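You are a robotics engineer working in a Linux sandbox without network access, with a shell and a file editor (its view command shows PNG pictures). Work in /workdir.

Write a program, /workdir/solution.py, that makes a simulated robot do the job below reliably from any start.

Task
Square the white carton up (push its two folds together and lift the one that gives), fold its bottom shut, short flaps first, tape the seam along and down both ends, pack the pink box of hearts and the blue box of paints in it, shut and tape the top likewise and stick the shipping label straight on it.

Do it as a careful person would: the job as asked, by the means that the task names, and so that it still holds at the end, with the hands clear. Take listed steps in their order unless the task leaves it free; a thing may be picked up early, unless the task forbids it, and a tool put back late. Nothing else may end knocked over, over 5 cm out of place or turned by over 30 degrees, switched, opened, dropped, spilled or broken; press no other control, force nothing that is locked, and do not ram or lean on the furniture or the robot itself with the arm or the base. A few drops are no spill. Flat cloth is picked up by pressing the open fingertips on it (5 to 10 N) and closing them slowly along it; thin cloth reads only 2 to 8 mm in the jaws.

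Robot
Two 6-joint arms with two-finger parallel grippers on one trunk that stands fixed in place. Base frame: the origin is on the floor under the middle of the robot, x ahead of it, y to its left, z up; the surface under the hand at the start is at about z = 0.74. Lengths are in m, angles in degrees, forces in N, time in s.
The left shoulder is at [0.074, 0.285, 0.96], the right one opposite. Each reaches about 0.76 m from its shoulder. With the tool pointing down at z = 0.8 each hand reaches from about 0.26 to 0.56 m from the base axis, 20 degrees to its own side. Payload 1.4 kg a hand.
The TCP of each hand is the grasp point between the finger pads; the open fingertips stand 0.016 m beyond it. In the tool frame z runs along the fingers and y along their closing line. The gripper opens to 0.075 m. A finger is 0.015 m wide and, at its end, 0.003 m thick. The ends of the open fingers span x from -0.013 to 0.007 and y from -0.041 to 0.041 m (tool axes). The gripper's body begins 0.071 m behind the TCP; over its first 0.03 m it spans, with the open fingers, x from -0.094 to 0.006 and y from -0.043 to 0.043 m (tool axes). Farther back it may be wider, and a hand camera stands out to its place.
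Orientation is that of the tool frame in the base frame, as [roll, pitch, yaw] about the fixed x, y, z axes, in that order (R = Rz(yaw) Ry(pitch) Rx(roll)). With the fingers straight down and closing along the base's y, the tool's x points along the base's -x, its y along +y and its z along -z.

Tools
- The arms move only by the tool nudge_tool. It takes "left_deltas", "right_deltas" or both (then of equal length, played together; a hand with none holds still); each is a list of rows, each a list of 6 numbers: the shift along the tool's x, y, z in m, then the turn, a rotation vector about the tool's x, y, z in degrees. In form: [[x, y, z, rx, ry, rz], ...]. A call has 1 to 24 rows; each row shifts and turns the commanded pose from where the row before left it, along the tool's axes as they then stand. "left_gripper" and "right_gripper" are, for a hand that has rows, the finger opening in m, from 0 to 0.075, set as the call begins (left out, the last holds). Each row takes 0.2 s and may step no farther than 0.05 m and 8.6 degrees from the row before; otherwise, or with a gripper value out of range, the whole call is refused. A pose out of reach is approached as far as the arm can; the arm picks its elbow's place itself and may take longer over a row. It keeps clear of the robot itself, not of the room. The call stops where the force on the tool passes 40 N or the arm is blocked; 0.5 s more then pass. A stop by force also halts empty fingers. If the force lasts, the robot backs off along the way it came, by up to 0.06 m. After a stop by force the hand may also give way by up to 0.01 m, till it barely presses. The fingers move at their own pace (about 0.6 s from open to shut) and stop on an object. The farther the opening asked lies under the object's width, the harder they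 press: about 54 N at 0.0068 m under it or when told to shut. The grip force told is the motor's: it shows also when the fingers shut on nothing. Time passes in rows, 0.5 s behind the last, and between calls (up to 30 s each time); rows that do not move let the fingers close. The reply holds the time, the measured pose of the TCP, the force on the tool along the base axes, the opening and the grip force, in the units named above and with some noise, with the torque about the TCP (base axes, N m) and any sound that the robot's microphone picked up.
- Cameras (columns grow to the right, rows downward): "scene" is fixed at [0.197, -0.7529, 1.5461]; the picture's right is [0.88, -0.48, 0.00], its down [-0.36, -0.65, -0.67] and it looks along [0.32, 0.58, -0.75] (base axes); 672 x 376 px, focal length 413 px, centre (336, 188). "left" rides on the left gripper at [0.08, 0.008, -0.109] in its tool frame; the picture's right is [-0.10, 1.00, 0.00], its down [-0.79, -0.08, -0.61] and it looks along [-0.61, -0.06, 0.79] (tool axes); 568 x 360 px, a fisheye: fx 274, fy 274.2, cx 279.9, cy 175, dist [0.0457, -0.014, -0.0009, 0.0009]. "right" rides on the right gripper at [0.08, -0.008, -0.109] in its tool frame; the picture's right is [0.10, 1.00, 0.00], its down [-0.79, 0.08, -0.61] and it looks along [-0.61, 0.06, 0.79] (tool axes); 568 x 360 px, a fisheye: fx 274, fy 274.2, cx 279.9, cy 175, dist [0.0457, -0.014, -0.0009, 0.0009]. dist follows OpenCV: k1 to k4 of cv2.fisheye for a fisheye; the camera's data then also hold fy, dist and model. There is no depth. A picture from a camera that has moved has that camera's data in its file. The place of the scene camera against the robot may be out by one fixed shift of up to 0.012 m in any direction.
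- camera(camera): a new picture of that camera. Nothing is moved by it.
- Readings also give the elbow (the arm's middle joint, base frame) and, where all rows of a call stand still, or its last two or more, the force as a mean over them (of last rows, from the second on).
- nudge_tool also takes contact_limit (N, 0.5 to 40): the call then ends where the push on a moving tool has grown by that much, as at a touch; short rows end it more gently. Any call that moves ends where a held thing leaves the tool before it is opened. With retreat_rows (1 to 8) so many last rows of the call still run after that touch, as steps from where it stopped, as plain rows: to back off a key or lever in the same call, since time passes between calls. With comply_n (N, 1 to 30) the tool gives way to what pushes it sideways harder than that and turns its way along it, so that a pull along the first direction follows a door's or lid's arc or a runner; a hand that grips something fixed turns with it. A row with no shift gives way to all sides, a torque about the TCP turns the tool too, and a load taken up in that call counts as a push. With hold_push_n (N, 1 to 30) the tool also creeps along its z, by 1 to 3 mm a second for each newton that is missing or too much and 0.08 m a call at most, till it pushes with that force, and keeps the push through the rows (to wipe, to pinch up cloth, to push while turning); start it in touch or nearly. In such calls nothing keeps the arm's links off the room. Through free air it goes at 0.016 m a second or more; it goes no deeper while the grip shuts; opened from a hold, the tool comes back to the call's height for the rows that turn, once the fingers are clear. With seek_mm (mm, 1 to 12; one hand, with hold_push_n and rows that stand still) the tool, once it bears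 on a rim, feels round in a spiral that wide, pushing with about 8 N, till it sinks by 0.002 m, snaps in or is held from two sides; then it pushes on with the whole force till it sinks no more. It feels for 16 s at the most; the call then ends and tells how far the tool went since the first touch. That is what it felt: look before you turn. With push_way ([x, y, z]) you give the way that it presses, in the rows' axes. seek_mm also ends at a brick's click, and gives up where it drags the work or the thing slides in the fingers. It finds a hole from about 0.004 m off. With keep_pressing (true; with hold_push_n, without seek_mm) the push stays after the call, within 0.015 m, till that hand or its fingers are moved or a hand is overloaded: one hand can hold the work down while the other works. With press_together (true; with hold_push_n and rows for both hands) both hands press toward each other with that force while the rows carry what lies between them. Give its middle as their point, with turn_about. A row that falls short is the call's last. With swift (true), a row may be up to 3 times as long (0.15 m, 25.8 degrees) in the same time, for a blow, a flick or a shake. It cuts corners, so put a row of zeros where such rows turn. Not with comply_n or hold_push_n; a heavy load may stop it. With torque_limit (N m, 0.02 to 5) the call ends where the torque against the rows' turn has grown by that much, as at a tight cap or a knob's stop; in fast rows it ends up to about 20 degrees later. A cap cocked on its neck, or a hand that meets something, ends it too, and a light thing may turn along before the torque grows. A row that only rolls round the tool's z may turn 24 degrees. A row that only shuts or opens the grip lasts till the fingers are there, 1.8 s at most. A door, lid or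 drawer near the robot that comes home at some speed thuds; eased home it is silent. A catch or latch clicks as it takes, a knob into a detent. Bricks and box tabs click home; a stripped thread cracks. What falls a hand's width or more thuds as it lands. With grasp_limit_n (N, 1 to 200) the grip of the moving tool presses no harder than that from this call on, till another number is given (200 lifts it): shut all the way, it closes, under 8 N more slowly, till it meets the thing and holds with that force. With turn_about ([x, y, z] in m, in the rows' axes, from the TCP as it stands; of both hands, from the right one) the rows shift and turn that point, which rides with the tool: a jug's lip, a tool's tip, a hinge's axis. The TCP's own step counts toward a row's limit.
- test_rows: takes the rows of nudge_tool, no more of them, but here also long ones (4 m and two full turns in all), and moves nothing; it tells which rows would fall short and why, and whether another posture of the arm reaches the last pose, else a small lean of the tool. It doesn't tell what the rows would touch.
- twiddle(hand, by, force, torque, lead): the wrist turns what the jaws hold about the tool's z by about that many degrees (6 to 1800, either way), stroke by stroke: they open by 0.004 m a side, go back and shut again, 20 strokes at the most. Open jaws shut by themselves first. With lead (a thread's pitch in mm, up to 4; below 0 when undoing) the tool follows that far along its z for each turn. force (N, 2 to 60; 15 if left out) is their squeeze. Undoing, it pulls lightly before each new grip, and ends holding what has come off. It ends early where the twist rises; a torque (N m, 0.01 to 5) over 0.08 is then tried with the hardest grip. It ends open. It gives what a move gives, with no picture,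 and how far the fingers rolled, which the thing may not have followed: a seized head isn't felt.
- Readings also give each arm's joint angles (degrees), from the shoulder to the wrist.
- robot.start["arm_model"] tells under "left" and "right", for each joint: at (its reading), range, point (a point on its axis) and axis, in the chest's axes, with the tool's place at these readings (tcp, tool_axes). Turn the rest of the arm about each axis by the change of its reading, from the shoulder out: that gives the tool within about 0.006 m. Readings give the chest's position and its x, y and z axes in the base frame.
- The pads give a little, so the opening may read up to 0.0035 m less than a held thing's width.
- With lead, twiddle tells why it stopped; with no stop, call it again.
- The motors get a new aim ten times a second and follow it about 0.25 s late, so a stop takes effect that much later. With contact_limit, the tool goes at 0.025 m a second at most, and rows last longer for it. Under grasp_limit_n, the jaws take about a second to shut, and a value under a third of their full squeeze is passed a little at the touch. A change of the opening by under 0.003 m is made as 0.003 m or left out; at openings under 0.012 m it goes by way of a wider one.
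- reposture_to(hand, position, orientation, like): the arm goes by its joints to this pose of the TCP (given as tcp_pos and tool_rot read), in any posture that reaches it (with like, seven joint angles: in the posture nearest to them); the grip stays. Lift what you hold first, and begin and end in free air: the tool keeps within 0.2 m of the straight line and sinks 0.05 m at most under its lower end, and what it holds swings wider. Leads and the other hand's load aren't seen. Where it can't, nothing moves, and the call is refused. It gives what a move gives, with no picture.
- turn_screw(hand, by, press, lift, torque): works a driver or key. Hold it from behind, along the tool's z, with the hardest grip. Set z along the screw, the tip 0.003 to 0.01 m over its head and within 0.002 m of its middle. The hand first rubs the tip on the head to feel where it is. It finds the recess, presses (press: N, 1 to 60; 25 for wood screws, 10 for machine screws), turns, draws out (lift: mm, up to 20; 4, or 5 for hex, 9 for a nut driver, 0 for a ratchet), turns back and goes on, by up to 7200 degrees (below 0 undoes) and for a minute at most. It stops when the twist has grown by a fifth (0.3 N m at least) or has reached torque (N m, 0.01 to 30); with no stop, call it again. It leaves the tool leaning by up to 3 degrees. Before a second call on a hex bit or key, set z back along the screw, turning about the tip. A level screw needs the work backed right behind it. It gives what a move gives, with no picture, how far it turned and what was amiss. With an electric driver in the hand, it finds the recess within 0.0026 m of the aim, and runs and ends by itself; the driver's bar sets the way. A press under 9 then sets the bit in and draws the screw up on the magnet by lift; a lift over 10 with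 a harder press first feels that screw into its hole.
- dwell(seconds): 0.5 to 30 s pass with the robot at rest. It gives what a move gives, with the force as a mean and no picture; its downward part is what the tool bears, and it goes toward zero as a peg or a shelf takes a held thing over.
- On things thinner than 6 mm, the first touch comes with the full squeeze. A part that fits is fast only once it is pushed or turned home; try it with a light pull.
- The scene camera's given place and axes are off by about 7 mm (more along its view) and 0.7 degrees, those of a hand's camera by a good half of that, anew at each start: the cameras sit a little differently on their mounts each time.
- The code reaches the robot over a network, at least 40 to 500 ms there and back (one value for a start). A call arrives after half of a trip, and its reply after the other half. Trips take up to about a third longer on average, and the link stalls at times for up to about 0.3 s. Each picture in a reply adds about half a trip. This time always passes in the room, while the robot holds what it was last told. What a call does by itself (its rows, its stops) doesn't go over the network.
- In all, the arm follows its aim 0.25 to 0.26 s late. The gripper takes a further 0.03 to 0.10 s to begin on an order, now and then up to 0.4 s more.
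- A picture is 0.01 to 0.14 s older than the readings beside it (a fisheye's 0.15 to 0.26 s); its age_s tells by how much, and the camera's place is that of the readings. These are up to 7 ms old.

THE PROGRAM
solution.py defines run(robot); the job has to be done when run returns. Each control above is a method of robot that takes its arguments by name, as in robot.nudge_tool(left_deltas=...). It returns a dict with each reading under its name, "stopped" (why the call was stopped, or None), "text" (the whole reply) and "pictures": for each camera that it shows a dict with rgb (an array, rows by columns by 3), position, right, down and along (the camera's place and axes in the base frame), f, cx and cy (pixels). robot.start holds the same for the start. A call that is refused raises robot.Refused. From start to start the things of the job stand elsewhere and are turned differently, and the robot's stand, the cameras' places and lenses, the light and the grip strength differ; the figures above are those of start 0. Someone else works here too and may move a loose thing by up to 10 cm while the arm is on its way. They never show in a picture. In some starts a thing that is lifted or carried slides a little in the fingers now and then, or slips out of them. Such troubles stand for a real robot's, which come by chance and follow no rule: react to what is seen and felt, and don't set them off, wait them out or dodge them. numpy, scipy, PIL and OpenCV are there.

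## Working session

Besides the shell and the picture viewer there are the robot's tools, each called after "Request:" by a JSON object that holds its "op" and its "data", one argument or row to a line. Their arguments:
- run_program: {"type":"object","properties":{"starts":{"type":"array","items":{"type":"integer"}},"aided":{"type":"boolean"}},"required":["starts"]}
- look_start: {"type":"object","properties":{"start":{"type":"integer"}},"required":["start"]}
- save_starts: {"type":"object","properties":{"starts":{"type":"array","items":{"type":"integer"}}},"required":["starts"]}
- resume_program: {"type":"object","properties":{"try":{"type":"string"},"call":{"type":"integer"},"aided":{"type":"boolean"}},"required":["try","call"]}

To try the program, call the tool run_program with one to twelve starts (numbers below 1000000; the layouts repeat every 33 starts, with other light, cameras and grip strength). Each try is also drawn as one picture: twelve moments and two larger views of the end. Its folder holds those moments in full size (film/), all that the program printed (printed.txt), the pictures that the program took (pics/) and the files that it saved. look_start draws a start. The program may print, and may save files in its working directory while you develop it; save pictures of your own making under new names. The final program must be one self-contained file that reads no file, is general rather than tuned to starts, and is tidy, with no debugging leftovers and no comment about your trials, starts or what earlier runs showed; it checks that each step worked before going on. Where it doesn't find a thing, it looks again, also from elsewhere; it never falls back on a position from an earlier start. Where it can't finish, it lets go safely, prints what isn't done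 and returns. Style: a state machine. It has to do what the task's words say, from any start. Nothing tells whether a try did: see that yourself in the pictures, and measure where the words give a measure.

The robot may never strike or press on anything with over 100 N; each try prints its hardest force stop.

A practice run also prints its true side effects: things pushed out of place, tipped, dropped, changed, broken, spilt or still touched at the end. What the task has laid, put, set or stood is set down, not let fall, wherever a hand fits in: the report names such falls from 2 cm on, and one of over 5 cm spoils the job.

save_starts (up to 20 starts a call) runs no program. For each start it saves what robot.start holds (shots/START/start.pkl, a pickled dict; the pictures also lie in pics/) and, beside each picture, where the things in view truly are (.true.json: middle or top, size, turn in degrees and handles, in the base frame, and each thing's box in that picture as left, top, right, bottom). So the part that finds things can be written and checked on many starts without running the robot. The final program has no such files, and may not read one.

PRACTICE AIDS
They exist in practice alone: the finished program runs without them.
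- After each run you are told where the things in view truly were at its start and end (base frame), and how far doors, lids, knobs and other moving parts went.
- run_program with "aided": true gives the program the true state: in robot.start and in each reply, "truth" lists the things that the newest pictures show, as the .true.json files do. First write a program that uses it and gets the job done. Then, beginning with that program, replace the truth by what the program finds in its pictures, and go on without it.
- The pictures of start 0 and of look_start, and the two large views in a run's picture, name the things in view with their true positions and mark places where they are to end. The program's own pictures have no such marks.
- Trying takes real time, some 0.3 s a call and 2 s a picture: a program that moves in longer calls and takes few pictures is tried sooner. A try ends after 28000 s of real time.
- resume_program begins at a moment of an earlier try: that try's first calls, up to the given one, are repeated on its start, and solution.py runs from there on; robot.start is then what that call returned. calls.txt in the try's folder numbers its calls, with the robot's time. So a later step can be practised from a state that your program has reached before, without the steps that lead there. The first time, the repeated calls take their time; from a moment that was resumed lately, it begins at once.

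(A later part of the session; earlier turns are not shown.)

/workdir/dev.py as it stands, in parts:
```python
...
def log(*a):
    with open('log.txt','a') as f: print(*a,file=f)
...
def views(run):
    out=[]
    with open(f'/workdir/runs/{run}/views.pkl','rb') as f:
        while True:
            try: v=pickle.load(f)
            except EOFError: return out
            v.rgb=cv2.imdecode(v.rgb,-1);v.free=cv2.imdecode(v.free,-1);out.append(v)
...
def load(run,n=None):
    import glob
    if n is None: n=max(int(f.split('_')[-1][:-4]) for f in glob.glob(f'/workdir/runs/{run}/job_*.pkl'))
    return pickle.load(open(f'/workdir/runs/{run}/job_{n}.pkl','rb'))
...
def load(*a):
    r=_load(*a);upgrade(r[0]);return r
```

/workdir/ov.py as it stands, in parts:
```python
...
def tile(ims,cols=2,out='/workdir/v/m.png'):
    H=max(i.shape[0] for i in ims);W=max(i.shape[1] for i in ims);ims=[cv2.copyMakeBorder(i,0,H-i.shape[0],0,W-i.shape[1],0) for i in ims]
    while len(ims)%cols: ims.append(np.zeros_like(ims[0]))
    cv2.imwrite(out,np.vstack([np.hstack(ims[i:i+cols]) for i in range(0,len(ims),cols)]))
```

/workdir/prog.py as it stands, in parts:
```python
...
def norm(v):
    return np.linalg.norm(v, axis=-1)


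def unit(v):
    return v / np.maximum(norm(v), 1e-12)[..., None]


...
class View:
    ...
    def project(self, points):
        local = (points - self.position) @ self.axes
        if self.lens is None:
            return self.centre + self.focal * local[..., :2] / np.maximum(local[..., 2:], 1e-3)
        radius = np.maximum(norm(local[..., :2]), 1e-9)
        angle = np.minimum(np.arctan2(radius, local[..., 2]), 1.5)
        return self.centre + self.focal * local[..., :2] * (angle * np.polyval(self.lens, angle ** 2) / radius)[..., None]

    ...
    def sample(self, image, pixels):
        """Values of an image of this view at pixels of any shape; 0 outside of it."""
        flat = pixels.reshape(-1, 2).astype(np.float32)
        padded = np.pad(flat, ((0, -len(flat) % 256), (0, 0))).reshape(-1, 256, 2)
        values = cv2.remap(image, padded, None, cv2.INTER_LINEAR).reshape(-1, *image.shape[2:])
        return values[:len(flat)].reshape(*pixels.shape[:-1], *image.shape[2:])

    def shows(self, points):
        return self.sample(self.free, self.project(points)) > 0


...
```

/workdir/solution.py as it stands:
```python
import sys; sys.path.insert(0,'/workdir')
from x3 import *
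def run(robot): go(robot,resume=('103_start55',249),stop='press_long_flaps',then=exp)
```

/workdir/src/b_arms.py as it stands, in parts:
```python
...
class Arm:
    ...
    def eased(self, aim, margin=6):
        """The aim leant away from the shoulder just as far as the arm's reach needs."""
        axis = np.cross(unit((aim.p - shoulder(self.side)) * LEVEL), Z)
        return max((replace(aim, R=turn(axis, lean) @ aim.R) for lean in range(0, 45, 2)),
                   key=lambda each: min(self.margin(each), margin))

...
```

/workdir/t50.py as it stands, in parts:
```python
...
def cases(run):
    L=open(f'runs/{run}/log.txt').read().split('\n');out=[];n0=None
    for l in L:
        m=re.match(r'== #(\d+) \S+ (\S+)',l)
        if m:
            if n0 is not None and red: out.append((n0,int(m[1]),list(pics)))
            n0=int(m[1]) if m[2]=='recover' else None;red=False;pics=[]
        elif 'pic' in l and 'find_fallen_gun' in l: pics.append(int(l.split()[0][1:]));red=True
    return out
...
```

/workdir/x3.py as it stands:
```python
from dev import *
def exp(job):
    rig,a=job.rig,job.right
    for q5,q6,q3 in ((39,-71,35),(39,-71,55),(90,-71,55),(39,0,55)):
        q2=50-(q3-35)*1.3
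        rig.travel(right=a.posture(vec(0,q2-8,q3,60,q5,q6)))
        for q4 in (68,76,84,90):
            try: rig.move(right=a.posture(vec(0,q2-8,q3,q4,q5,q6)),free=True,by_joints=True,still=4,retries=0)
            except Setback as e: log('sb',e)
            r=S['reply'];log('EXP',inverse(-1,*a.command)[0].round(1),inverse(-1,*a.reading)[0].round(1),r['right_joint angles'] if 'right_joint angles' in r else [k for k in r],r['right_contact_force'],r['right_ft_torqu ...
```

```bash
cd /workdir && cat runs/103_start60/printed.txt; grep -n "up_right_wall\|along_seam\|down_left_wall\|check_tape" runs/103_start60/log.txt | grep -v "fit " | cut -c1-200 | tail -45; ./lg 696 704 103_start60 | grep -v "fit "| cut -c1-150; ls runs/103_start60/film
```

```text
tape: the gun slipped out of the hand
Tape at the bottom, on the right wall, the seam and the left wall: [0.061 0.199 0.059] m
tape: the gun slipped out of the hand
Tape at the top, on the right wall, the seam and the left wall: [0.08  0.199 0.08 ] m
The label is turned by -1 degrees and lies 0.002 m from its goal.
The job is done.
491:#414 786s down_left_wall/roll:2468 r e[1 -3 -1] 1d F[0 -6 0] R6 g22 H[44 -17 -5][-50 0 0] BW=90 Bb=90 Fb=90 Lb=90 Rb=90 |368 -74 861 y-86 t90
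492:#415 788s down_left_wall/roll:2468 r e[0 -4 0] 1d F[0 -6 0] R4 g22 H[44 -17 -6][-50 0 0] G41/35/42/33 BW=90 Bb=90 Fb=90 Lb=90 Rb=90 |368 -74 861 y-86 t90 >> ['heard: rip']
493:#416 789s down_left_wall/roll:2468 r e[1 -5 3] 0d F[0 -6 -1] R5 g22 H[44 -17 -6][-50 0 0] G40/31/39/28 BW=90 Bb=90 Fb=90 Lb=90 Rb=90 |368 -74 861 y-86 t90
494:#417 790s down_left_wall/roll:2468 r e[0 -5 0] 1d F[1 -6 0] R3 g22 H[44 -17 -6][-50 1 0] G38/30/38/29 BW=90 Bb=90 Fb=90 Lb=90 Rb=90 |367 -75 861 y-87 t90
495:#418 792s down_left_wall/roll:2468 r e[0 3 8] 2d F[0 -1 -1] R4 g22 H[44 -15 -6][-50 2 1] BW=90 Bb=90 Fb=90 Lb=90 Rb=90 |367 -75 861 y-87 t90
496:#419 793s lay/down_left_wall:2512 l e[2 0 3] 0d F[0 -1 0] R2 g0 G33/33/28/28 BW=90 Bb=90 Fb=90 Lb=90 Rb=90 |364 -71 861 y-88 t90
497:#421 802s lay/down_left_wall:2513 l e[0 -2 -1] 0d F[0 0 0] R4 g0 BW=90 Bb=90 Fb=90 Lb=90 Rb=90 |364 -71 861 y-88 t90
512:== #435 830s check_tape
513:#436 pic scene check_tape/views_of_ends:1659
519:#442 pic scene check_tape/views_of_ends:1659
720:#618 1194s lay/up_right_wall:2474 r e[-2 1 -5] 1d F[0 0 0] R2 g22 H[50 -11 10][-43 7 8] BW=90 Lb=90 Bt=90 Ft=90 Lt=90 Rt=90 |513 -70 792 y-87 t90
721:#619 1196s up_right_wall/roll:2468 r e[-3 0 -6] 1d F[-4 -2 4] R1 g22 H[50 -11 10][-43 7 8] BW=90 Lb=90 Bt=90 Ft=90 Lt=90 Rt=90 |513 -70 792 y-87 t90
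722:#620 1197s up_right_wall/roll:2468 r e[8 0 8] 2d F[-2 -1 1] R5 g22 L48/4 H[51 -12 9][-43 6 8] BW=90 Lb=90 Bt=90 Ft=90 Lt=90 Rt=90 |513 -70 792 y-87 t90
723:#621 1198s up_right_wall/roll:2468 r e[5 0 4] 1d F[-2 -1 1] R8 g22 L49/4 H[51 -11 9][-42 6 7] BW=90 Lb=90 Bt=90 Ft=90 Lt=90 Rt=90 |513 -70 792 y-87 t90
724:#622 1200s up_right_wall/roll:2468 r e[2 -6 -2] 1d F[0 6 -2] R10 g22 L63/7 H[51 -12 9][-43 6 7] BW=90 Lb=90 Bt=90 Ft=90 Lt=90 Rt=90 |513 -70 792 y-87 t90 >> ['heard: rip, snap, rip']
725:#623 1202s up_right_wall/roll:2468 r e[1 -6 -1] 0d F[0 5 -1] R8 g22 L63/7 H[51 -11 9][-42 6 7] BW=90 Lb=90 Bt=90 Ft=90 Lt=90 Rt=90 |513 -70 792 y-87 t90 >> ['heard: rip']
726:#624 1203s up_right_wall/roll:2468 r e[0 -6 -1] 0d F[-1 5 0] R9 g22 L64/8 H[51 -12 8][-43 6 8] BW=90 Lb=90 Bt=90 Ft=90 Lt=90 Rt=90 |513 -70 792 y-87 t90 >> ['heard: rip']
727:#625 1205s up_right_wall/roll:2468 r e[1 0 4] 1d F[-1 1 0] R7 g22 L53/4 H[50 -11 9][-42 7 8] BW=90 Lb=90 Bt=90 Ft=90 Lt=90 Rt=90 |513 -70 792 y-87 t90
729:#627 1208s up_right_wall/roll:2468 r e[-7 4 -6] 2d F[-1 0 1] R2 g22 H[49 -11 9][-44 7 7] BW=90 Lb=90 Bt=90 Ft=90 Lt=90 Rt=90 |513 -70 792 y-87 t90
730:#628 1210s up_right_wall/roll:2468 r e[2 -1 -1] 1d F[-2 -1 -10] R9 g22 L77/11 H[55 -11 7][-39 5 8] BW=90 Lb=90 Bt=90 Ft=90 Lt=90 Rt=90 |513 -70 792 y-87 t90 >> ['heard: rip']
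731:#629 1212s up_right_wall/roll:2468 r e[1 4 0] 1d F[-3 0 -8] R6 g22 L62/10 H[54 -13 7][-40 4 7] BW=90 Lb=90 Bt=90 Ft=90 Lt=90 Rt=90 |513 -70 792 y-87 t90 >> ['heard: rip']
732:#630 1215s lay/along_seam:2489 l e[-3 2 -8] 1d F[0 1 1] R3 g44 BW=90 Lb=90 Bt=90 Ft=90 Lt=90 Rt=90 |513 -70 792 y-87 t90
733:#631 1221s lay/along_seam:2490 l e[-1 -2 -3] 0d F[-1 0 1] R2 g0 BW=90 Lb=90 Bt=90 Ft=90 Lt=90 Rt=90 |513 -70 792 y-87 t90
734:#632 1223s along_seam/roll:2468 r e[1 6 0] 1d F[-4 -1 -7] R6 g22 L55/9 H[54 -12 6][-40 4 7] BW=90 Lb=90 Bt=90 Ft=90 Lt=90 Rt=90 |513 -70 792 y-87 t90 >> ['heard: rip']
735:#633 1226s along_seam/roll:2468 r e[-1 0 1] 0d F[-2 1 -9] R6 g22 L43/7 H[53 -13 5][-40 4 7] BW=90 Lb=90 Bt=90 Ft=90 Lt=90 Rt=90 |513 -70 792 y-87 t90 >> ['heard: rip']
736:#634 1229s along_seam/roll:2468 r e[0 2 2] 0d F[-1 1 -9] R6 g22 H[51 -13 6][-42 4 6] BW=90 Lb=90 Bt=90 Ft=90 Lt=90 Rt=90 |513 -70 792 y-87 t90 >> ['heard: rip, rip']
737:#635 1233s along_seam/roll:2468 r e[0 1 4] 1d F[-1 1 -9] R6 g22 H[50 -13 6][-43 4 6] BW=90 Lb=90 Bt=90 Ft=90 Lt=90 Rt=90 |513 -70 792 y-87 t90 >> ['heard: rip']
738:#636 1236s along_seam/roll:2468 r e[0 2 5] 1d F[-1 1 -6] R5 g22 H[49 -14 5][-45 3 5] BW=90 Lb=90 Bt=90 Ft=90 Lt=90 Rt=90 |513 -70 792 y-87 t90 >> ['heard: rip, rip']
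739:#637 1239s along_seam/roll:2468 r e[1 4 6] 2d F[0 0 -5] R6 g22 H[50 -15 5][-44 2 5] BW=90 Lb=90 Bt=90 Ft=90 Lt=90 Rt=90 |513 -70 792 y-87 t90
740:#639 1247s lay/down_left_wall:2496 l e[-1 -2 -1] 0d F[0 1 1] R3 g0 BW=90 Lb=90 Bt=90 Ft=90 Lt=90 Rt=90 |513 -70 792 y-87 t90
741:#640 1248s lay/down_left_wall:2497 l e[-4 4 -9] 1d F[0 1 2] R1 g0 BW=90 Lb=90 Bt=90 Ft=90 Lt=90 Rt=90 |513 -70 792 y-87 t90
742:#641 1250s lay/down_left_wall:2498 l e[-5 2 1] 1d F[1 -1 -6] R12 g0 L42/3 G39/43/33/36 BW=90 Lb=90 Bt=90 Ft=90 Lt=90 Rt=90 |513 -70 792 y-87 t90
743:#642 1252s lay/down_left_wall:2499 l e[1 0 2] 0d F[0 2 -12] R11 g0 L80/8 G40/43/33/36 BW=90 Lb=90 Bt=90 Ft=90 Lt=90 Rt=90 |513 -70 792 y-87 t90
744:#643 1253s down_left_wall/roll:2468 r e[0 0 -1] 0d F[0 0 -3] R6 g22 H[49 -15 4][-45 2 5] G42/43/34/35 BW=90 Lb=90 Bt=90 Ft=90 Lt=90 Rt=90 |513 -70 792 y-87 t90
745:#644 1254s down_left_wall/roll:2468 r e[-2 7 -7] 2d F[0 -1 -2] R6 g22 H[48 -14 3][-46 2 3] G43/41/35/34 BW=90 Lb=90 Bt=90 Ft=90 Lt=90 Rt=90 |513 -70 792 y-87 t90
750:#649 1262s down_left_wall/roll:2468 r e[1 -2 -3] 1d F[0 -4 -1] R8 g22 H[48 -15 1][-46 2 0] BW=90 Lb=90 Bt=90 Ft=90 Lt=90 Rt=90 |513 -70 792 y-87 t90 >> ['heard: rip']
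751:#650 1263s down_left_wall/roll:2468 r e[0 -2 -2] 1d F[0 -6 0] R7 g22 H[48 -17 1][-45 1 0] BW=90 Lb=90 Bt=90 Ft=90 Lt=90 Rt=90 |513 -70 792 y-87 t90
752:#651 1264s down_left_wall/roll:2468 r e[0 -2 -1] 0d F[0 -6 -1] R4 g22 H[48 -16 1][-46 0 1] BW=90 Lb=90 Bt=90 Ft=90 Lt=90 Rt=90 |512 -70 792 y-87 t90 >> ['heard: rip']
753:#652 1266s down_left_wall/roll:2468 r e[-2 -2 0] 1d F[0 -6 -1] R3 g22 H[49 -17 0][-45 0 0] BW=90 Lb=90 Bt=90 Ft=90 Lt=90 Rt=90 |512 -70 792 y-87 t90 >> ['heard: snap, rip']
754:#653 1267s down_left_wall/roll:2468 r e[-1 -2 3] 0d F[0 -6 -1] R6 g22 H[50 -18 0][-44 0 1] BW=90 Lb=90 Bt=90 Ft=90 Lt=90 Rt=90 |512 -71 792 y-87 t90
755:#654 1268s down_left_wall/roll:2468 r e[-1 1 3] 1d F[0 -1 -1] R8 g22 H[49 -16 2][-45 2 1] BW=90 Lb=90 Bt=90 Ft=90 Lt=90 Rt=90 |512 -71 792 y-87 t90
756:#655 1270s lay/down_left_wall:2512 l e[0 1 -2] 0d F[0 0 1] R1 g0 BW=90 Lb=90 Bt=90 Ft=90 Lt=90 Rt=90 |512 -71 792 y-88 t90
757:#657 1277s lay/down_left_wall:2513 l e[-4 -1 -5] 0d F[-1 0 1] R3 g0 BW=90 Lb=90 Bt=90 Ft=90 Lt=90 Rt=90 |512 -71 792 y-88 t90
824:== #704 1377s check_tape
825:#705 pic scene check_tape/views_of_ends:1659
== #696 1360s recover
#697 draw_back:591 l e[0 0 0] 0d F[0 0 0] R1 g75 r e[-1 -1 0] 0d F[0 0 0] R1 g60  |512 -77 792 y-88 t90
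#698 step_clear:608 r e[0 0 -1] 0d F[0 0 0] R2 g60  |512 -77 792 y-88 t90
#699 1369s recover:2912 l e[0 0 -3] 0d F[0 0 1] R4 g75 r e[-2 0 -4] 1d F[0 0 2] R3 g60 BW=90 Bt=90 Ft=90 Lt=90 Rt=90 |512 -77 792 y-88 t90
#701 look_again:1567 l e[-1 -1 2] 0d F[0 0 0] R5 g75 BW=90 Bt=90 Ft=90 Lt=90 Rt=90 |512 -77 792 y-88 t90
#703 look_again:1567 r e[0 -1 -2] 0d F[0 0 1] R4 g75 BW=90 Bt=90 Ft=90 Lt=90 Rt=90 |512 -77 792 y-88 t90
== #704 1377s check_tape
00_0s.png
01_93s.png
02_210s.png
03_403s.png
04_575s.png
05_736s.png
06_938s.png
07_1028s.png
08_1154s.png
09_1313s.png
10_1409s.png
11_1521s.png
```

```bash
cd /workdir && cat ov.py; grep -n "pic.*views_of_ends" runs/103_start60/log.txt runs/103_start65/log.txt runs/103_start63/log.txt | cut -c1-120; for r in runs/101_* runs/103_*; do echo $r $(grep -n "snap" $r/log.txt | sed 's/.*#\([0-9]*\) [0-9]*s \([a-z_\/]*\):\([0-9]*\).*heard: \([a-z, ]*\).*/\1:\2[\4]/' | tr -d ' '| sed 's/\/roll//; s/lay\///'); done
```

```text
from dev import *
def ortho(V,z,step=0.002):
    g=table_grid(z,step);tot=np.zeros(g.shape,np.float32);w=np.zeros(g.shape[:2],np.float32)
    for v in V:
        px=v.project(g);s=v.sample(v.free,px)*np.float32(unit(v.position-g)[...,2]**2);tot+=s[...,None]*v.sample(v.rgb,px);w+=s
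    return (tot/np.maximum(w,1e-3)[...,None])[...,::-1].astype(np.uint8)
def up(im): return np.ascontiguousarray(np.swapaxes(im,0,1)[::-1,::-1])
def like(V,c,z,step=0.002): return cv2.cvtColor((fused(V,c,table_grid(z,step))[0]*255).astype(np.uint8),cv2.COLOR_GRAY2BGR)
def overlay(v,shapes,scale=1.5,col=(0,200,0)):
    im=cv2.resize(v.rgb[...,::-1],None,fx=scale,fy=scale,interpolation=cv2.INTER_CUBIC)
    for f in shapes:
        p=edge_points(f,np.ceil(norm(np.roll(f,-1,1)-f).ravel()/0.005+1e-6).astype(int))[0]
        for u in v.project(p):
            if np.abs(u).max()<2000: cv2.circle(im,tuple(((u+0.5)*scale-0.5).round().astype(int)),0,col,-1)
    cv2.putText(im,f"{getattr(v,'n','')} {v.camera}",(4,14),0,0.5,(0,255,255),1)
    return im
def tile(ims,cols=2,out='/workdir/v/m.png'):
    H=max(i.shape[0] for i in ims);W=max(i.shape[1] for i in ims);ims=[cv2.copyMakeBorder(i,0,H-i.shape[0],0,W-i.shape[1],0) for i in ims]
    while len(ims)%cols: ims.append(np.zeros_like(ims[0]))
    cv2.imwrite(out,np.vstack([np.hstack(ims[i:i+cols]) for i in range(0,len(ims),cols)]))
runs/103_start60/log.txt:513:#436 pic scene check_tape/views_of_ends:1659
runs/103_start60/log.txt:515:#439 pic left views_of_ends/look_again:1568
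runs/103_start60/log.txt:517:#441 pic right views_of_ends/look_again:1568
runs/103_start60/log.txt:519:#442 pic scene check_tape/views_of_ends:1659
runs/103_start60/log.txt:521:#445 pic left views_of_ends/look_again:1568
runs/103_start60/log.txt:523:#447 pic right views_of_ends/look_again:1568
runs/103_start60/log.txt:825:#705 pic scene check_tape/views_of_ends:1659
runs/103_start60/log.txt:827:#707 pic left views_of_ends/look_again:1568
runs/103_start60/log.txt:829:#709 pic right views_of_ends/look_again:1568
runs/103_start65/log.txt:460:#381 pic scene check_tape/views_of_ends:1659
runs/103_start65/log.txt:462:#383 pic left views_of_ends/look_again:1568
runs/103_start65/log.txt:464:#385 pic right views_of_ends/look_again:1568
runs/103_start65/log.txt:709:#607 pic scene check_tape/views_of_ends:1659
runs/103_start65/log.txt:711:#610 pic left views_of_ends/look_again:1568
runs/103_start65/log.txt:713:#612 pic right views_of_ends/look_again:1568
runs/103_start63/log.txt:740:#596 pic scene check_tape/views_of_ends:1659
runs/103_start63/log.txt:742:#599 pic left views_of_ends/look_again:1568
runs/103_start63/log.txt:744:#601 pic right views_of_ends/look_again:1568
runs/103_start63/log.txt:993:#826 pic scene check_tape/views_of_ends:1659
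runs/103_start63/log.txt:995:#828 pic left views_of_ends/look_again:1568
runs/103_start63/log.txt:997:#830 pic right views_of_ends/look_again:1568
runs/101_start48 337:cut[snap] 561:down_left_wall[snap,rip] 567:cut[snap]
runs/101_start49 270:cut[snap] 488:down_left_wall[snap,rip] 495:cut[snap]
runs/101_start51 273:cut[snap] 497:down_left_wall[snap,rip] 503:cut[snap]
runs/101_start52
runs/101_start53 309:cut[snap] 501:up_right_wall[rip,snap,rip] 532:down_left_wall[snap,rip] 540:cut[snap]
runs/101_start54 272:cut[snap] 494:down_left_wall[snap,rip] 501:cut[snap]
runs/101_start55
runs/101_start56
runs/101_start57 280:cut[snap] 499:down_left_wall[snap,rip] 506:cut[snap]
runs/101_start58
runs/101_start59 279:cut[snap] 504:down_left_wall[snap,rip] 511:cut[snap]
runs/101_start68 320:cut[snap] 541:down_left_wall[snap,rip] 548:cut[snap]
runs/103_start50 434:cut[snap] 671:down_left_wall[snap,rip] 678:cut[snap]
runs/103_start52 319:cut[snap] 557:down_left_wall[snap,rip] 564:cut[snap]
runs/103_start55
runs/103_start56 312:cut[snap] 541:down_left_wall[snap,rip] 548:cut[snap]
runs/103_start58 348:draw_back/step_clear[snap] 443:draw_back/step_clear[snap] 537:cut[snap]
runs/103_start59 306:cut[snap]
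runs/103_start60 314:cut[snap] 424:cut[snap] 622:up_right_wall[rip,snap,rip] 652:down_left_wall[snap,rip] 660:cut[snap]
runs/103_start61 312:cut[snap] 605:down_left_wall[snap,rip] 612:cut[snap]
runs/103_start62 290:cut[snap] 482:up_right_wall[snap,rip] 506:down_left_wall[snap,rip] 514:cut[snap]
runs/103_start63 584:cut[snap] 809:down_left_wall[snap,rip] 815:cut[snap]
runs/103_start64 332:cut[snap] 522:up_right_wall[rip,snap,rip] 525:up_right_wall[snap,rip] 550:down_left_wall[snap,rip] 557:cut[snap] 632:down_left_wall[snap,rip] 639:cut[snap]
runs/103_start65 298:cut[snap] 560:up_right_wall[rip,snap,rip] 588:down_left_wall[snap,rip] 595:cut[snap]
```

```bash
cd /workdir && cat > t53.py <<'E'
"unrolled tape: right wall | seam | left wall, from the check pictures"
from ov import *
import glob
def unrolled(c,V):
    end,down=HALF_LENGTH*c.u,-0.09*Z;out=[]
    for a,b,o in ((end+down,end,c.u),(end,-end,Z),(-end,down-end,-c.u)):
        n=int(norm(b-a)*3000);g=c.rim+np.linspace(a,b,n)[None]+np.linspace(-0.045,0.045,200)[:,None,None]*c.v
        best=[]
        for v in V:
            f=unit(v.position-g.mean((0,1)))@o
            if f>0.25: best.append((f*v.shows(g).mean()**3/norm(v.position-g.mean((0,1)))*(0.5 if v.camera=='scene' else 1),v))
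        if o is Z:
            half=n//2;im=np.zeros((200,n,3),np.uint8)
            for sl in (slice(0,half),slice(half,n)):
                gg=g[:,sl];v=max(V,key=lambda v:unit(v.position-gg.mean((0,1)))[2]*v.shows(gg).mean()**3/norm(v.position-gg.mean((0,1)))*(0.7 if v.camera=='scene' else 1))
                im[:,sl]=v.sample(np.float32(v.rgb),v.project(gg))
        elif best: v=max(best,key=lambda e:e[0])[1];im=v.sample(np.float32(v.rgb),v.project(g)).astype(np.uint8)
        else: im=np.zeros((200,n,3),np.uint8)
        im=im[...,::-1].copy();im[:30,0]=im[-30:,0]=(0,0,255);out.append(im)
    return np.hstack(out)
ims=[]
for run in sys.argv[1:]:
    V=views(run);L=[l for l in open(f'runs/{run}/log.txt') if l.startswith('==')]
    for a,b in zip(L,L[1:]+[None]):
        if 'check_tape' in a:
            n0=int(a.split()[1][1:]);n1=int(b.split()[1][1:]) if b else None
            c=load(run,n1)[0].scene.carton
            im=unrolled(c,[v for v in V if n0<v.n<=(n1 or 1e9)]);cv2.putText(im,f'{run} {c.stance}',(4,14),0,0.5,(0,255,255),1);ims.append(im)
tile(ims,1,'/workdir/v/a.png')
E
python3 t53.py 103_start60 103_start65 103_start63
```

```text
(no output)
```

View /workdir/v/a.png

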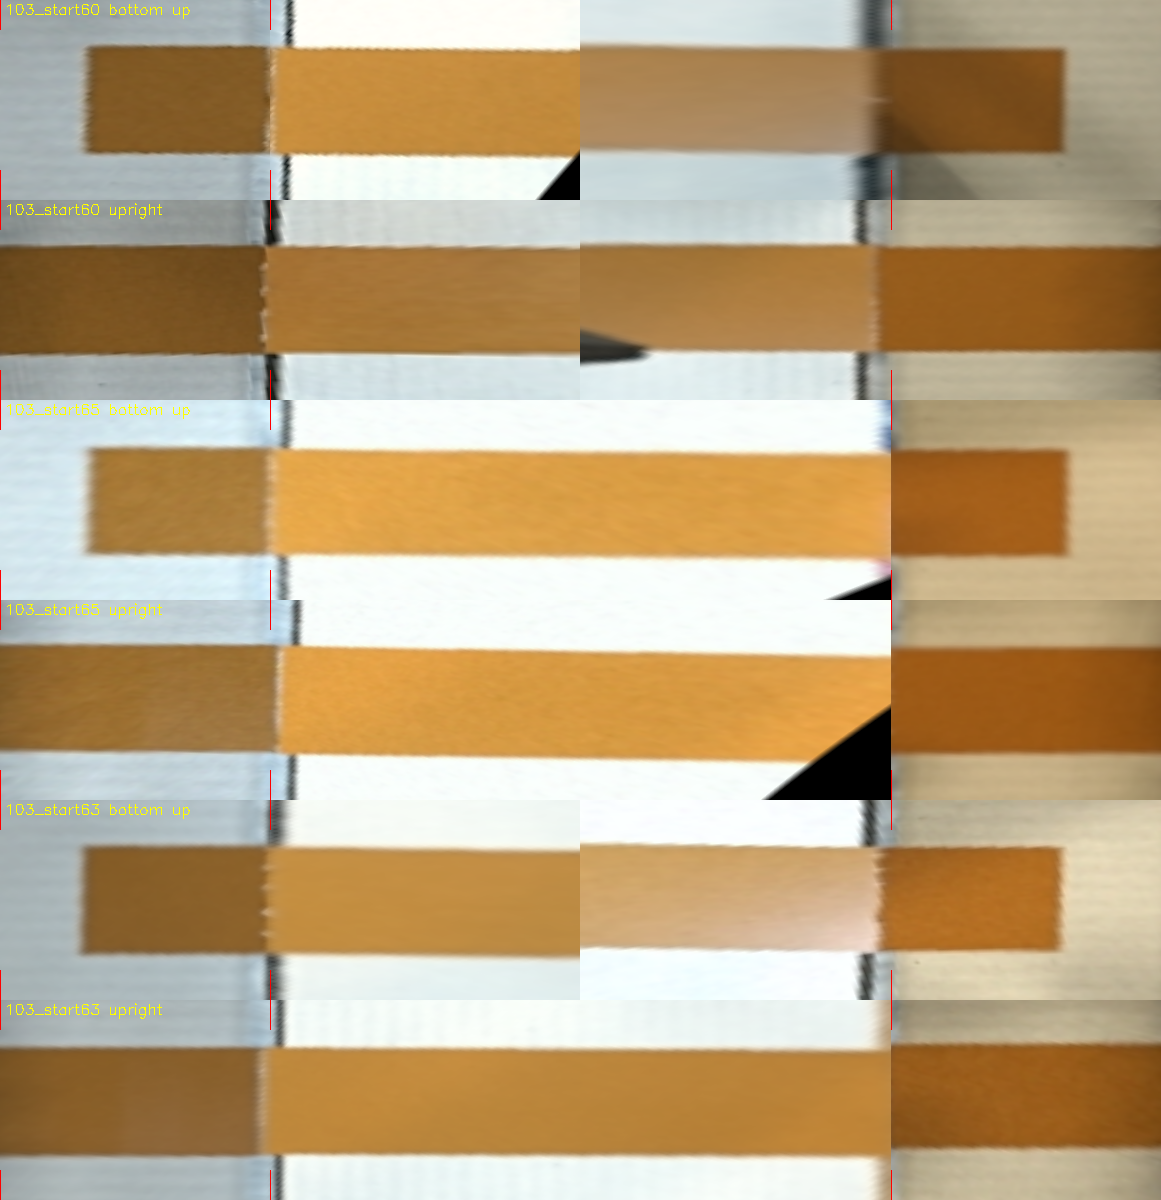

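```bash
cd /workdir
./rs "" "" "most=8"; cat solution.py
```

```text
import sys; sys.path.insert(0,'/workdir')
from dev import *
def run(robot): go(robot,most=8)
```

Request:
{"op": "run_program", "data": {
  "starts": [66,67,69,70,71,72,73,74,75,76,77,78],
  "aided": true
}}

```text
start 66: the program ran to its end; ended at 1495 s after 683 calls; force stops 0; side effects: none; picture: runs/106_start66/film.png
truly, at the start (base frame, m): white carton middle [0.342, -0.257, 0.742], turned -59.0 degrees; pink box of hearts middle [0.338, 0.001, 0.76], turned -50.0 degrees; white carton inside top [0.303, -0.28, 0.813], turned -59.0 degrees; blue box of paints middle [0.336, 0.182, 0.757], turned -81.0 degrees; shipping label middle [0.553, 0.025, 0.815], turned -111.0 degrees; white carton left wall middle [0.326, -0.231, 0.748], turned to 2.0 degrees (shut 90.0, open 0.0); white carton left bottom flap middle [0.255, -0.274, 0.748], turned to 0.0 degrees (shut 90.0, open 0.0); white carton front bottom flap middle [0.268, -0.302, 0.742], turned to 0.0 degrees (shut 90.0, open 0.0); white carton left top flap middle [0.397, -0.189, 0.748], turned to 0.0 degrees (shut 90.0, open 0.0); white carton front top flap middle [0.416, -0.213, 0.742], turned to 0.0 degrees (shut 90.0, open 0.0); white carton back wall middle [0.414, -0.377, 0.751], turned to 178.0 degrees (shut 90.0, open 0.0); white carton back bottom flap middle [0.34, -0.421, 0.751], turned to 0.0 degrees (shut 90.0, open 0.0); white carton back top flap middle [0.488, -0.332, 0.751], turned to 0.0 degrees (shut 90.0, open 0.0); white carton right bottom flap middle [0.359, -0.445, 0.744], turned to -0.0 degrees (shut 90.0, open 0.0); label feeder middle [0.583, 0.013, 0.777], turned -111.0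 degrees; red tape gun middle [0.397, -0.605, 0.769], turned 9.0 degrees
truly, at the end (base frame, m): white carton middle [0.471, -0.103, 0.792], turned -93.0 degrees; shipping label middle [0.37, -0.098, 0.845], turned 177.0 degrees; white carton right top flap middle [0.394, -0.168, 0.839], turned to 89.7 degrees (shut 90.0, open 0.0); white carton right wall middle [0.393, -0.204, 0.792], turned to 87.3 degrees (shut 90.0, open 0.0); white carton back top flap middle [0.363, -0.103, 0.843], turned to 90.0 degrees (shut 90.0, open 0.0); white carton front top flap middle [0.435, -0.101, 0.843], turned to 90.0 degrees (shut 90.0, open 0.0); white carton back wall middle [0.327, -0.101, 0.792], turned to 92.7 degrees (shut 90.0, open 0.0); white carton left top flap middle [0.405, -0.036, 0.839], turned to 89.7 degrees (shut 90.0, open 0.0); red tape gun middle [0.402, -0.606, 0.769], turned 8.0 degrees; white carton left wall middle [0.405, 0.0, 0.792], turned to 87.3 degrees (shut 90.0, open 0.0); carton leaflet middle [0.742, -0.31, 0.873], turned -87.0 degrees; label feeder middle [0.583, 0.013, 0.777], turned -111.0 degrees
truly, parts that move: white carton left wall turns from 90 (shut) to 0 (open) degrees: 2 at the start, 2 to 135 on the way, 87.3 at the end; white carton left bottom flap turns from 90 (shut) to 0 (open) degrees: 0 at the start, 0 to 112.2 on the way, 89.7 at the end; white carton front bottom flap turns from 90 (shut) to 0 (open) degrees: 0 at the start, -1.9 to 90.3 on the way, 90 at the end; white carton left top flap turns from 90 (shut) to 0 (open) degrees: 0 at the start, -1.4 to 102.8 on the way, 89.7 at the end; white carton front top flap turns from 90 (shut) to 0 (open) degrees: 0 at the start, -1.3 to 90.3 on the way, 90 at the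 end; white carton back wall turns from 90 (shut) to 0 (open) degrees: 178 at the start, 45 to 178 on the way, 92.7 at the end; white carton back bottom flap turns from 90 (shut) to 0 (open) degrees: 0 at the start, -3 to 90.3 on the way, 90 at the end; white carton back top flap turns from 90 (shut) to 0 (open) degrees: 0 at the start, 0 to 90.4 on the way, 90 at the end
Tape at the bottom, on the right wall, the seam and the left wall: [0.056 0.199 0.056] m
Tape at the top, on the right wall, the seam and the left wall: [0.08  0.199 0.08 ] m
The label is turned by 0 degrees and lies 0.001 m from its goal.
The job is done.

start 67: the program ran to its end; ended at 1170 s after 467 calls; force stops 0; side effects: none; picture: runs/106_start67/film.png
truly, at the start (base frame, m): pink box of hearts middle [0.292, 0.052, 0.76], turned -13.0 degrees; white carton inside top [0.448, -0.078, 0.813], turned -121.0 degrees; blue box of paints middle [0.457, 0.101, 0.757], turned 120.0 degrees; shipping label middle [0.62, 0.117, 0.815], turned -95.0 degrees; white carton back bottom flap middle [0.34, -0.177, 0.751], turned to 0.0 degrees (shut 90.0, open 0.0); white carton right bottom flap middle [0.328, -0.205, 0.744], turned to -0.0 degrees (shut 90.0, open 0.0); white carton back wall middle [0.414, -0.221, 0.751], turned to 178.0 degrees (shut 90.0, open 0.0); white carton right wall middle [0.399, -0.247, 0.744], turned to 2.0 degrees (shut 90.0, open 0.0); white carton front bottom flap middle [0.412, -0.057, 0.742], turned to 0.0 degrees (shut 90.0, open 0.0); white carton left bottom flap middle [0.431, -0.033, 0.748], turned to 0.0 degrees (shut 90.0, open 0.0); white carton back top flap middle [0.488, -0.265, 0.751], turned to 0.0 degrees (shut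 90.0, open 0.0); white carton right top flap middle [0.47, -0.289, 0.744], turned to -0.0 degrees (shut 90.0, open 0.0); white carton left wall middle [0.501, -0.075, 0.748], turned to 2.0 degrees (shut 90.0, open 0.0); white carton front top flap middle [0.56, -0.145, 0.742], turned to 0.0 degrees (shut 90.0, open 0.0); red tape gun middle [0.396, -0.439, 0.769], turned 9.0 degrees; white carton left top flap middle [0.572, -0.117, 0.748], turned to 0.0 degrees (shut 90.0, open 0.0)
truly, at the end (base frame, m): white carton middle [0.369, -0.056, 0.861], turned -88.0 degrees; pink box of hearts middle [0.282, 0.339, 0.76], turned 36.0 degrees; white carton inside top [0.441, -0.053, 0.906], turned -88.0 degrees; blue box of paints middle [0.237, 0.197, 0.757], turned 0.0 degrees; shipping label middle [0.62, 0.117, 0.815], turned -95.0 degrees; white carton back bottom flap middle [0.484, -0.052, 0.934], turned to 52.3 degrees (shut 90.0, open 0.0); white carton left bottom flap middle [0.438, 0.013, 0.91], turned to 86.9 degrees (shut 90.0, open 0.0); white carton right bottom flap middle [0.443, -0.12, 0.91], turned to 86.9 degrees (shut 90.0, open 0.0); white carton back wall middle [0.512, -0.051, 0.861], turned to 90.1 degrees (shut 90.0, open 0.0); white carton left wall middle [0.437, 0.048, 0.861], turned to 89.9 degrees (shut 90.0, open 0.0); white carton front bottom flap middle [0.397, -0.055, 0.934], turned to 52.2 degrees (shut 90.0, open 0.0); white carton right wall middle [0.445, -0.155, 0.861], turned to 89.9 degrees (shut 90.0, open 0.0); label feeder middle [0.653, 0.114, 0.777], turned -95.0 degrees; white carton back top flap middle [0.512, -0.051, 0.775], turned to 1.4 degrees (shut 90.0, open 0.0); white carton left top flap middle [0.437,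 0.048, 0.779], turned to 1.2 degrees (shut 90.0, open 0.0); white carton right top flap middle [0.445, -0.155, 0.779], turned to -0.0 degrees (shut 90.0, open 0.0)
truly, parts that move: white carton back bottom flap turns from 90 (shut) to 0 (open) degrees: 0 at the start, -1.5 to 90.3 on the way, 52.3 at the end; white carton right bottom flap turns from 90 (shut) to 0 (open) degrees: -0 at the start, -0 to 123.6 on the way, 86.9 at the end; white carton back wall turns from 90 (shut) to 0 (open) degrees: 178 at the start, 45 to 178 on the way, 90.1 at the end; white carton right wall turns from 90 (shut) to 0 (open) degrees: 2 at the start, 2 to 135 on the way, 89.9 at the end; white carton front bottom flap turns from 90 (shut) to 0 (open) degrees: 0 at the start, -4.7 to 90.3 on the way, 52.2 at the end; white carton left bottom flap turns from 90 (shut) to 0 (open) degrees: 0 at the start, 0 to 112 on the way, 86.9 at the end; white carton back top flap turns from 90 (shut) to 0 (open) degrees: 0 at the start, -0.1 to 5.2 on the way, 1.4 at the end; white carton right top flap turns from 90 (shut) to 0 (open) degrees: -0 at the start, -0 to -0 on the way, -0 at the end
take_gun: the gun slipped out of the hand
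recover: the gun was not found
recover: the gun was not found
recover: the gun was not found
recover: the gun was not found
recover: the gun was not found
recover: the gun was not found
recover: the gun was not found

start 69: the program ran to its end; ended at 1331 s after 652 calls; force stops 0; side effects: none; picture: runs/106_start69/film.png
truly, at the start (base frame, m): white carton middle [0.429, -0.07, 0.742], turned -90.0 degrees; pink box of hearts middle [0.467, 0.134, 0.76], turned 26.0 degrees; white carton inside top [0.384, -0.07, 0.813], turned -90.0 degrees; blue box of paints middle [0.413, 0.307, 0.757], turned 157.0 degrees; shipping label middle [0.587, 0.17, 0.815], turned -90.0 degrees; white carton left bottom flap middle [0.347, -0.04, 0.748], turned to 0.0 degrees (shut 90.0, open 0.0); white carton front bottom flap middle [0.343, -0.07, 0.742], turned to 0.0 degrees (shut 90.0, open 0.0); white carton back bottom flap middle [0.343, -0.21, 0.751], turned to 0.0 degrees (shut 90.0, open 0.0); white carton left wall middle [0.429, -0.04, 0.748], turned to 2.0 degrees (shut 90.0, open 0.0); white carton back wall middle [0.429, -0.21, 0.751], turned to 178.0 degrees (shut 90.0, open 0.0); white carton left top flap middle [0.511, -0.04, 0.748], turned to 0.0 degrees (shut 90.0, open 0.0); white carton front top flap middle [0.515, -0.07, 0.742], turned to 0.0 degrees (shut 90.0, open 0.0); white carton back top flap middle [0.515, -0.21, 0.751], turned to 0.0 degrees (shut 90.0, open 0.0); label feeder middle [0.62, 0.17, 0.777], turned -90.0 degrees
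truly, at the end (base frame, m): shipping label middle [0.42, -0.086, 0.845], turned -175.0 degrees; white carton right top flap middle [0.455, -0.151, 0.839], turned to 89.9 degrees (shut 90.0, open 0.0); white carton right wall middle [0.458, -0.186, 0.792], turned to 88.4 degrees (shut 90.0, open 0.0); red tape gun middle [0.462, -0.457, 0.769], turned 10.0 degrees; white carton back top flap middle [0.414, -0.09, 0.843], turned to 90.3 degrees (shut 90.0, open 0.0); white carton back wall middle [0.379, -0.093, 0.792], turned to 91.6 degrees (shut 90.0, open 0.0); white carton front top flap middle [0.486, -0.08, 0.843], turned to 90.1 degrees (shut 90.0, open 0.0); white carton left top flap middle [0.445, -0.019, 0.839], turned to 89.9 degrees (shut 90.0, open 0.0); label feeder middle [0.62, 0.17, 0.777], turned -90.0 degrees
truly, parts that move: white carton left bottom flap turns from 90 (shut) to 0 (open) degrees: 0 at the start, 0 to 111.9 on the way, 89.7 at the end; white carton front bottom flap turns from 90 (shut) to 0 (open) degrees: 0 at the start, -7 to 90.3 on the way, 90 at the end; white carton back bottom flap turns from 90 (shut) to 0 (open) degrees: 0 at the start, -4 to 90.3 on the way, 90 at the end; white carton left wall turns from 90 (shut) to 0 (open) degrees: 2 at the start, 2 to 135 on the way, 88.4 at the end; white carton back wall turns from 90 (shut) to 0 (open) degrees: 178 at the start, 45 to 178 on the way, 91.6 at the end; white carton left top flap turns from 90 (shut) to 0 (open) degrees: 0 at the start, -1.3 to 102.8 on the way, 89.9 at the end; white carton front top flap turns from 90 (shut) to 0 (open) degrees: 0 at the start, -1.7 to 90.3 on the way, 90.1 at the end; white carton back top flap turns from 90 (shut) to 0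 (open) degrees: 0 at the start, -1.6 to 90.3 on the way, 90.3 at the end
Tape at the bottom, on the right wall, the seam and the left wall: [0.062 0.199 0.059] m
Tape at the top, on the right wall, the seam and the left wall: [0.08  0.199 0.08 ] m
The label is turned by 1 degrees and lies 0.002 m from its goal.
The job is done.

start 70: the program ran to its end; ended at 1481 s after 712 calls; force stops 0; side effects: none; picture: runs/106_start70/film.png
truly, at the start (base frame, m): white carton middle [0.48, -0.098, 0.742], turned -79.0 degrees; pink box of hearts middle [0.444, 0.095, 0.76], turned -94.0 degrees; white carton inside top [0.436, -0.107, 0.813], turned -79.0 degrees; blue box of paints middle [0.462, 0.263, 0.757], turned -64.0 degrees; shipping label middle [0.617, 0.244, 0.815], turned -75.0 degrees; white carton left bottom flap middle [0.394, -0.084, 0.748], turned to 0.0 degrees (shut 90.0, open 0.0); white carton front bottom flap middle [0.395, -0.114, 0.742], turned to 0.0 degrees (shut 90.0, open 0.0); white carton left wall middle [0.474, -0.069, 0.748], turned to 2.0 degrees (shut 90.0, open 0.0); white carton back bottom flap middle [0.422, -0.252, 0.751], turned to 0.0 degrees (shut 90.0, open 0.0); label feeder middle [0.648, 0.252, 0.777], turned -75.0 degrees; white carton left top flap middle [0.555, -0.053, 0.748], turned to 0.0 degrees (shut 90.0, open 0.0); white carton back wall middle [0.506, -0.236, 0.751], turned to 178.0 degrees (shut 90.0, open 0.0); white carton front top flap middle [0.565, -0.082, 0.742], turned to 0.0 degrees (shut 90.0, open 0.0); white carton back top flap middle [0.591, -0.219, 0.751], turned to 0.0 degrees (shut 90.0, open 0.0)
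truly, at the end (base frame, m): shipping label middle [0.423, -0.088, 0.845], turned -175.0 degrees; white carton right top flap middle [0.458, -0.15, 0.839], turned to 89.8 degrees (shut 90.0, open 0.0); white carton right wall middle [0.461, -0.186, 0.792], turned to 89.9 degrees (shut 90.0, open 0.0); white carton back top flap middle [0.416, -0.088, 0.843], turned to 90.1 degrees (shut 90.0, open 0.0); red tape gun middle [0.556, -0.427, 0.769], turned 20.0 degrees; white carton back wall middle [0.381, -0.091, 0.792], turned to 90.1 degrees (shut 90.0, open 0.0); white carton front top flap middle [0.488, -0.081, 0.843], turned to 90.1 degrees (shut 90.0, open 0.0); label feeder middle [0.648, 0.252, 0.777], turned -75.0 degrees; white carton left top flap middle [0.446, -0.018, 0.839], turned to 89.8 degrees (shut 90.0, open 0.0)
truly, parts that move: white carton left bottom flap turns from 90 (shut) to 0 (open) degrees: 0 at the start, 0 to 121.8 on the way, 89.7 at the end; white carton front bottom flap turns from 90 (shut) to 0 (open) degrees: 0 at the start, -0.1 to 90.3 on the way, 90 at the end; white carton left wall turns from 90 (shut) to 0 (open) degrees: 2 at the start, 2 to 135 on the way, 89.9 at the end; white carton back bottom flap turns from 90 (shut) to 0 (open) degrees: 0 at the start, -0.6 to 90.3 on the way, 90 at the end; white carton left top flap turns from 90 (shut) to 0 (open) degrees: 0 at the start, -1.8 to 102.8 on the way, 89.8 at the end; white carton back wall turns from 90 (shut) to 0 (open) degrees: 178 at the start, 45 to 178 on the way, 90.1 at the end; white carton front top flap turns from 90 (shut) to 0 (open) degrees: 0 at the start, -2.2 to 90.3 on the way, 90.1 at the end; white carton back top flap turns from 90 (shut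) to 0 (open) degrees: 0 at the start, -0.1 to 90.3 on the way, 90.1 at the end
tape: the gun slipped out of the hand
tape: the gun slipped out of the hand
Tape at the bottom, on the right wall, the seam and the left wall: [0.062 0.199 0.058] m
Tape at the top, on the right wall, the seam and the left wall: [0.08  0.199 0.08 ] m
The label is turned by -1 degrees and lies 0.002 m from its goal.
The job is done.

start 71: the program ran to its end; ended at 1432 s after 731 calls; force stops 0; side effects: none; picture: runs/106_start71/film.png
truly, at the start (base frame, m): white carton middle [0.321, -0.073, 0.742], turned -63.0 degrees; pink box of hearts middle [0.363, 0.114, 0.76], turned 124.0 degrees; white carton inside top [0.281, -0.093, 0.813], turned -63.0 degrees; blue box of paints middle [0.402, 0.269, 0.757], turned -107.0 degrees; shipping label middle [0.514, 0.172, 0.815], turned -85.0 degrees; white carton left wall middle [0.307, -0.046, 0.748], turned to 2.0 degrees (shut 90.0, open 0.0); white carton front bottom flap middle [0.244, -0.112, 0.742], turned to 0.0 degrees (shut 90.0, open 0.0); white carton left bottom flap middle [0.234, -0.084, 0.748], turned to 0.0 degrees (shut 90.0, open 0.0); white carton back wall middle [0.385, -0.197, 0.751], turned to 178.0 degrees (shut 90.0, open 0.0); white carton back bottom flap middle [0.309, -0.236, 0.751], turned to 0.0 degrees (shut 90.0, open 0.0); white carton right wall middle [0.399, -0.224, 0.744], turned to 2.0 degrees (shut 90.0, open 0.0); white carton front top flap middle [0.397, -0.033, 0.742], turned to 0.0 degrees (shut 90.0, open 0.0); white carton left top flap middle [0.38, -0.008, 0.748], turned to 0.0 degrees (shut 90.0, open 0.0); white carton right bottom flap middle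 [0.326, -0.261, 0.744], turned to -0.0 degrees (shut 90.0, open 0.0); white carton back top flap middle [0.462, -0.157, 0.751], turned to 0.0 degrees (shut 90.0, open 0.0); white carton right top flap middle [0.472, -0.185, 0.744], turned to -0.0 degrees (shut 90.0, open 0.0)
truly, at the end (base frame, m): white carton middle [0.53, -0.084, 0.792], turned -88.0 degrees; shipping label middle [0.43, -0.088, 0.845], turned -178.0 degrees; red tape gun middle [0.424, -0.417, 0.769], turned 18.0 degrees; white carton right top flap middle [0.46, -0.156, 0.839], turned to 89.8 degrees (shut 90.0, open 0.0); white carton right wall middle [0.463, -0.192, 0.792], turned to 87.6 degrees (shut 90.0, open 0.0); white carton back top flap middle [0.423, -0.094, 0.843], turned to 90.1 degrees (shut 90.0, open 0.0); white carton back wall middle [0.387, -0.095, 0.792], turned to 92.4 degrees (shut 90.0, open 0.0); label feeder middle [0.547, 0.175, 0.777], turned -85.0 degrees; white carton front top flap middle [0.495, -0.086, 0.843], turned to 90.1 degrees (shut 90.0, open 0.0); white carton left top flap middle [0.458, -0.024, 0.839], turned to 89.8 degrees (shut 90.0, open 0.0); white carton left wall middle [0.455, 0.012, 0.792], turned to 87.6 degrees (shut 90.0, open 0.0); carton leaflet middle [0.728, -0.168, 0.873], turned -89.0 degrees
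truly, parts that move: white carton left wall turns from 90 (shut) to 0 (open) degrees: 2 at the start, 2 to 135.1 on the way, 87.6 at the end; white carton front bottom flap turns from 90 (shut) to 0 (open) degrees: 0 at the start, -0.1 to 90.3 on the way, 89.9 at the end; white carton left bottom flap turns from 90 (shut) to 0 (open) degrees: 0 at the start, 0 to 121.9 on the way, 89.7 at the end; white carton back wall turns from 90 (shut) to 0 (open) degrees: 178 at the start, 45 to 178 on the way, 92.4 at the end; white carton back bottom flap turns from 90 (shut) to 0 (open) degrees: 0 at the start, -0.4 to 90.3 on the way, 90 at the end; white carton right wall turns from 90 (shut) to 0 (open) degrees: 2 at the start, 2 to 135.1 on the way, 87.6 at the end; white carton front top flap turns from 90 (shut) to 0 (open) degrees: 0 at the start, -0.9 to 90.3 on the way, 90.1 at the end; white carton left top flap turns from 90 (shut) to 0 (open) degrees: 0 at the start, -1.2 to 102.8 on the way, 89.8 at the end
Tape at the bottom, on the right wall, the seam and the left wall: [0.061 0.199 0.058] m
fold_long_flaps: stopped in row 7 (right hand): the held thing left the tool; the commanded pose is now the measured one
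fold_short_flaps: a short flap has not stayed folded
Tape at the top, on the right wall, the seam and the left wall: [0.08  0.199 0.08 ] m
The label is turned by -1 degrees and lies 0.001 m from its goal.
The job is done.

start 72: the program ran to its end; ended at 1539 s after 803 calls; force stops 0; side effects: none; picture: runs/106_start72/film.png
truly, at the start (base frame, m): white carton middle [0.382, -0.179, 0.742], turned -94.0 degrees; pink box of hearts middle [0.354, 0.009, 0.76], turned -123.0 degrees; white carton inside top [0.337, -0.176, 0.813], turned -94.0 degrees; blue box of paints middle [0.414, 0.197, 0.757], turned 116.0 degrees; shipping label middle [0.553, 0.015, 0.815], turned -106.0 degrees; white carton front bottom flap middle [0.295, -0.173, 0.742], turned to 0.0 degrees (shut 90.0, open 0.0); white carton left bottom flap middle [0.301, -0.143, 0.748], turned to 0.0 degrees (shut 90.0, open 0.0); white carton back bottom flap middle [0.286, -0.313, 0.751], turned to 0.0 degrees (shut 90.0, open 0.0); white carton left wall middle [0.384, -0.149, 0.748], turned to 2.0 degrees (shut 90.0, open 0.0); white carton back wall middle [0.372, -0.319, 0.751], turned to 178.0 degrees (shut 90.0, open 0.0); white carton right bottom flap middle [0.287, -0.343, 0.744], turned to -0.0 degrees (shut 90.0, open 0.0); white carton right wall middle [0.37, -0.349, 0.744], turned to 2.0 degrees (shut 90.0, open 0.0); white carton left top flap middle [0.466, -0.155, 0.748], turned to 0.0 degrees (shut 90.0, open 0.0); white carton front top flap middle [0.468, -0.185, 0.742], turned to 0.0 degrees (shut 90.0, open 0.0); white carton back top flap middle [0.458, -0.325, 0.751], turned to 0.0 degrees (shut 90.0, open 0.0); white carton right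 top flap middle [0.452, -0.354, 0.744], turned to -0.0 degrees (shut 90.0, open 0.0)
truly, at the end (base frame, m): white carton middle [0.474, -0.095, 0.792], turned -91.0 degrees; white carton inside top [0.402, -0.094, 0.748], turned -91.0 degrees; shipping label middle [0.373, -0.087, 0.845], turned -180.0 degrees; white carton right top flap middle [0.402, -0.16, 0.839], turned to 89.9 degrees (shut 90.0, open 0.0); white carton right wall middle [0.401, -0.196, 0.792], turned to 89.8 degrees (shut 90.0, open 0.0); white carton back top flap middle [0.366, -0.094, 0.843], turned to 90.2 degrees (shut 90.0, open 0.0); white carton front top flap middle [0.438, -0.094, 0.843], turned to 90.1 degrees (shut 90.0, open 0.0); white carton back wall middle [0.33, -0.094, 0.792], turned to 90.2 degrees (shut 90.0, open 0.0); red tape gun middle [0.485, -0.553, 0.769], turned -5.0 degrees; white carton left top flap middle [0.403, -0.028, 0.839], turned to 89.9 degrees (shut 90.0, open 0.0); white carton left wall middle [0.403, 0.008, 0.792], turned to 89.8 degrees (shut 90.0, open 0.0)
truly, parts that move: white carton front bottom flap turns from 90 (shut) to 0 (open) degrees: 0 at the start, -1.2 to 90.3 on the way, 90 at the end; white carton left bottom flap turns from 90 (shut) to 0 (open) degrees: 0 at the start, 0 to 129.1 on the way, 89.7 at the end; white carton back bottom flap turns from 90 (shut) to 0 (open) degrees: 0 at the start, -1.4 to 90.3 on the way, 90 at the end; white carton left wall turns from 90 (shut) to 0 (open) degrees: 2 at the start, 2 to 135.1 on the way, 89.8 at the end; white carton back wall turns from 90 (shut) to 0 (open) degrees: 178 at the start, 45 to 178 on the way, 90.2 at the end; white carton right bottom flap turns from 90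 (shut) to 0 (open) degrees: -0 at the start, -0 to 125.1 on the way, 89.7 at the end; white carton right wall turns from 90 (shut) to 0 (open) degrees: 2 at the start, 2 to 135.1 on the way, 89.8 at the end; white carton left top flap turns from 90 (shut) to 0 (open) degrees: 0 at the start, 0 to 102.9 on the way, 89.9 at the end
clear_work_place: the blue box slipped out of the hand
Tape at the bottom, on the right wall, the seam and the left wall: [0.058 0.199 0.059] m
pack: the pink box slipped out of the hand
tape: the gun slipped out of the hand
fetch_gun: the gun was not found
Tape at the top, on the right wall, the seam and the left wall: [0.08  0.199 0.08 ] m
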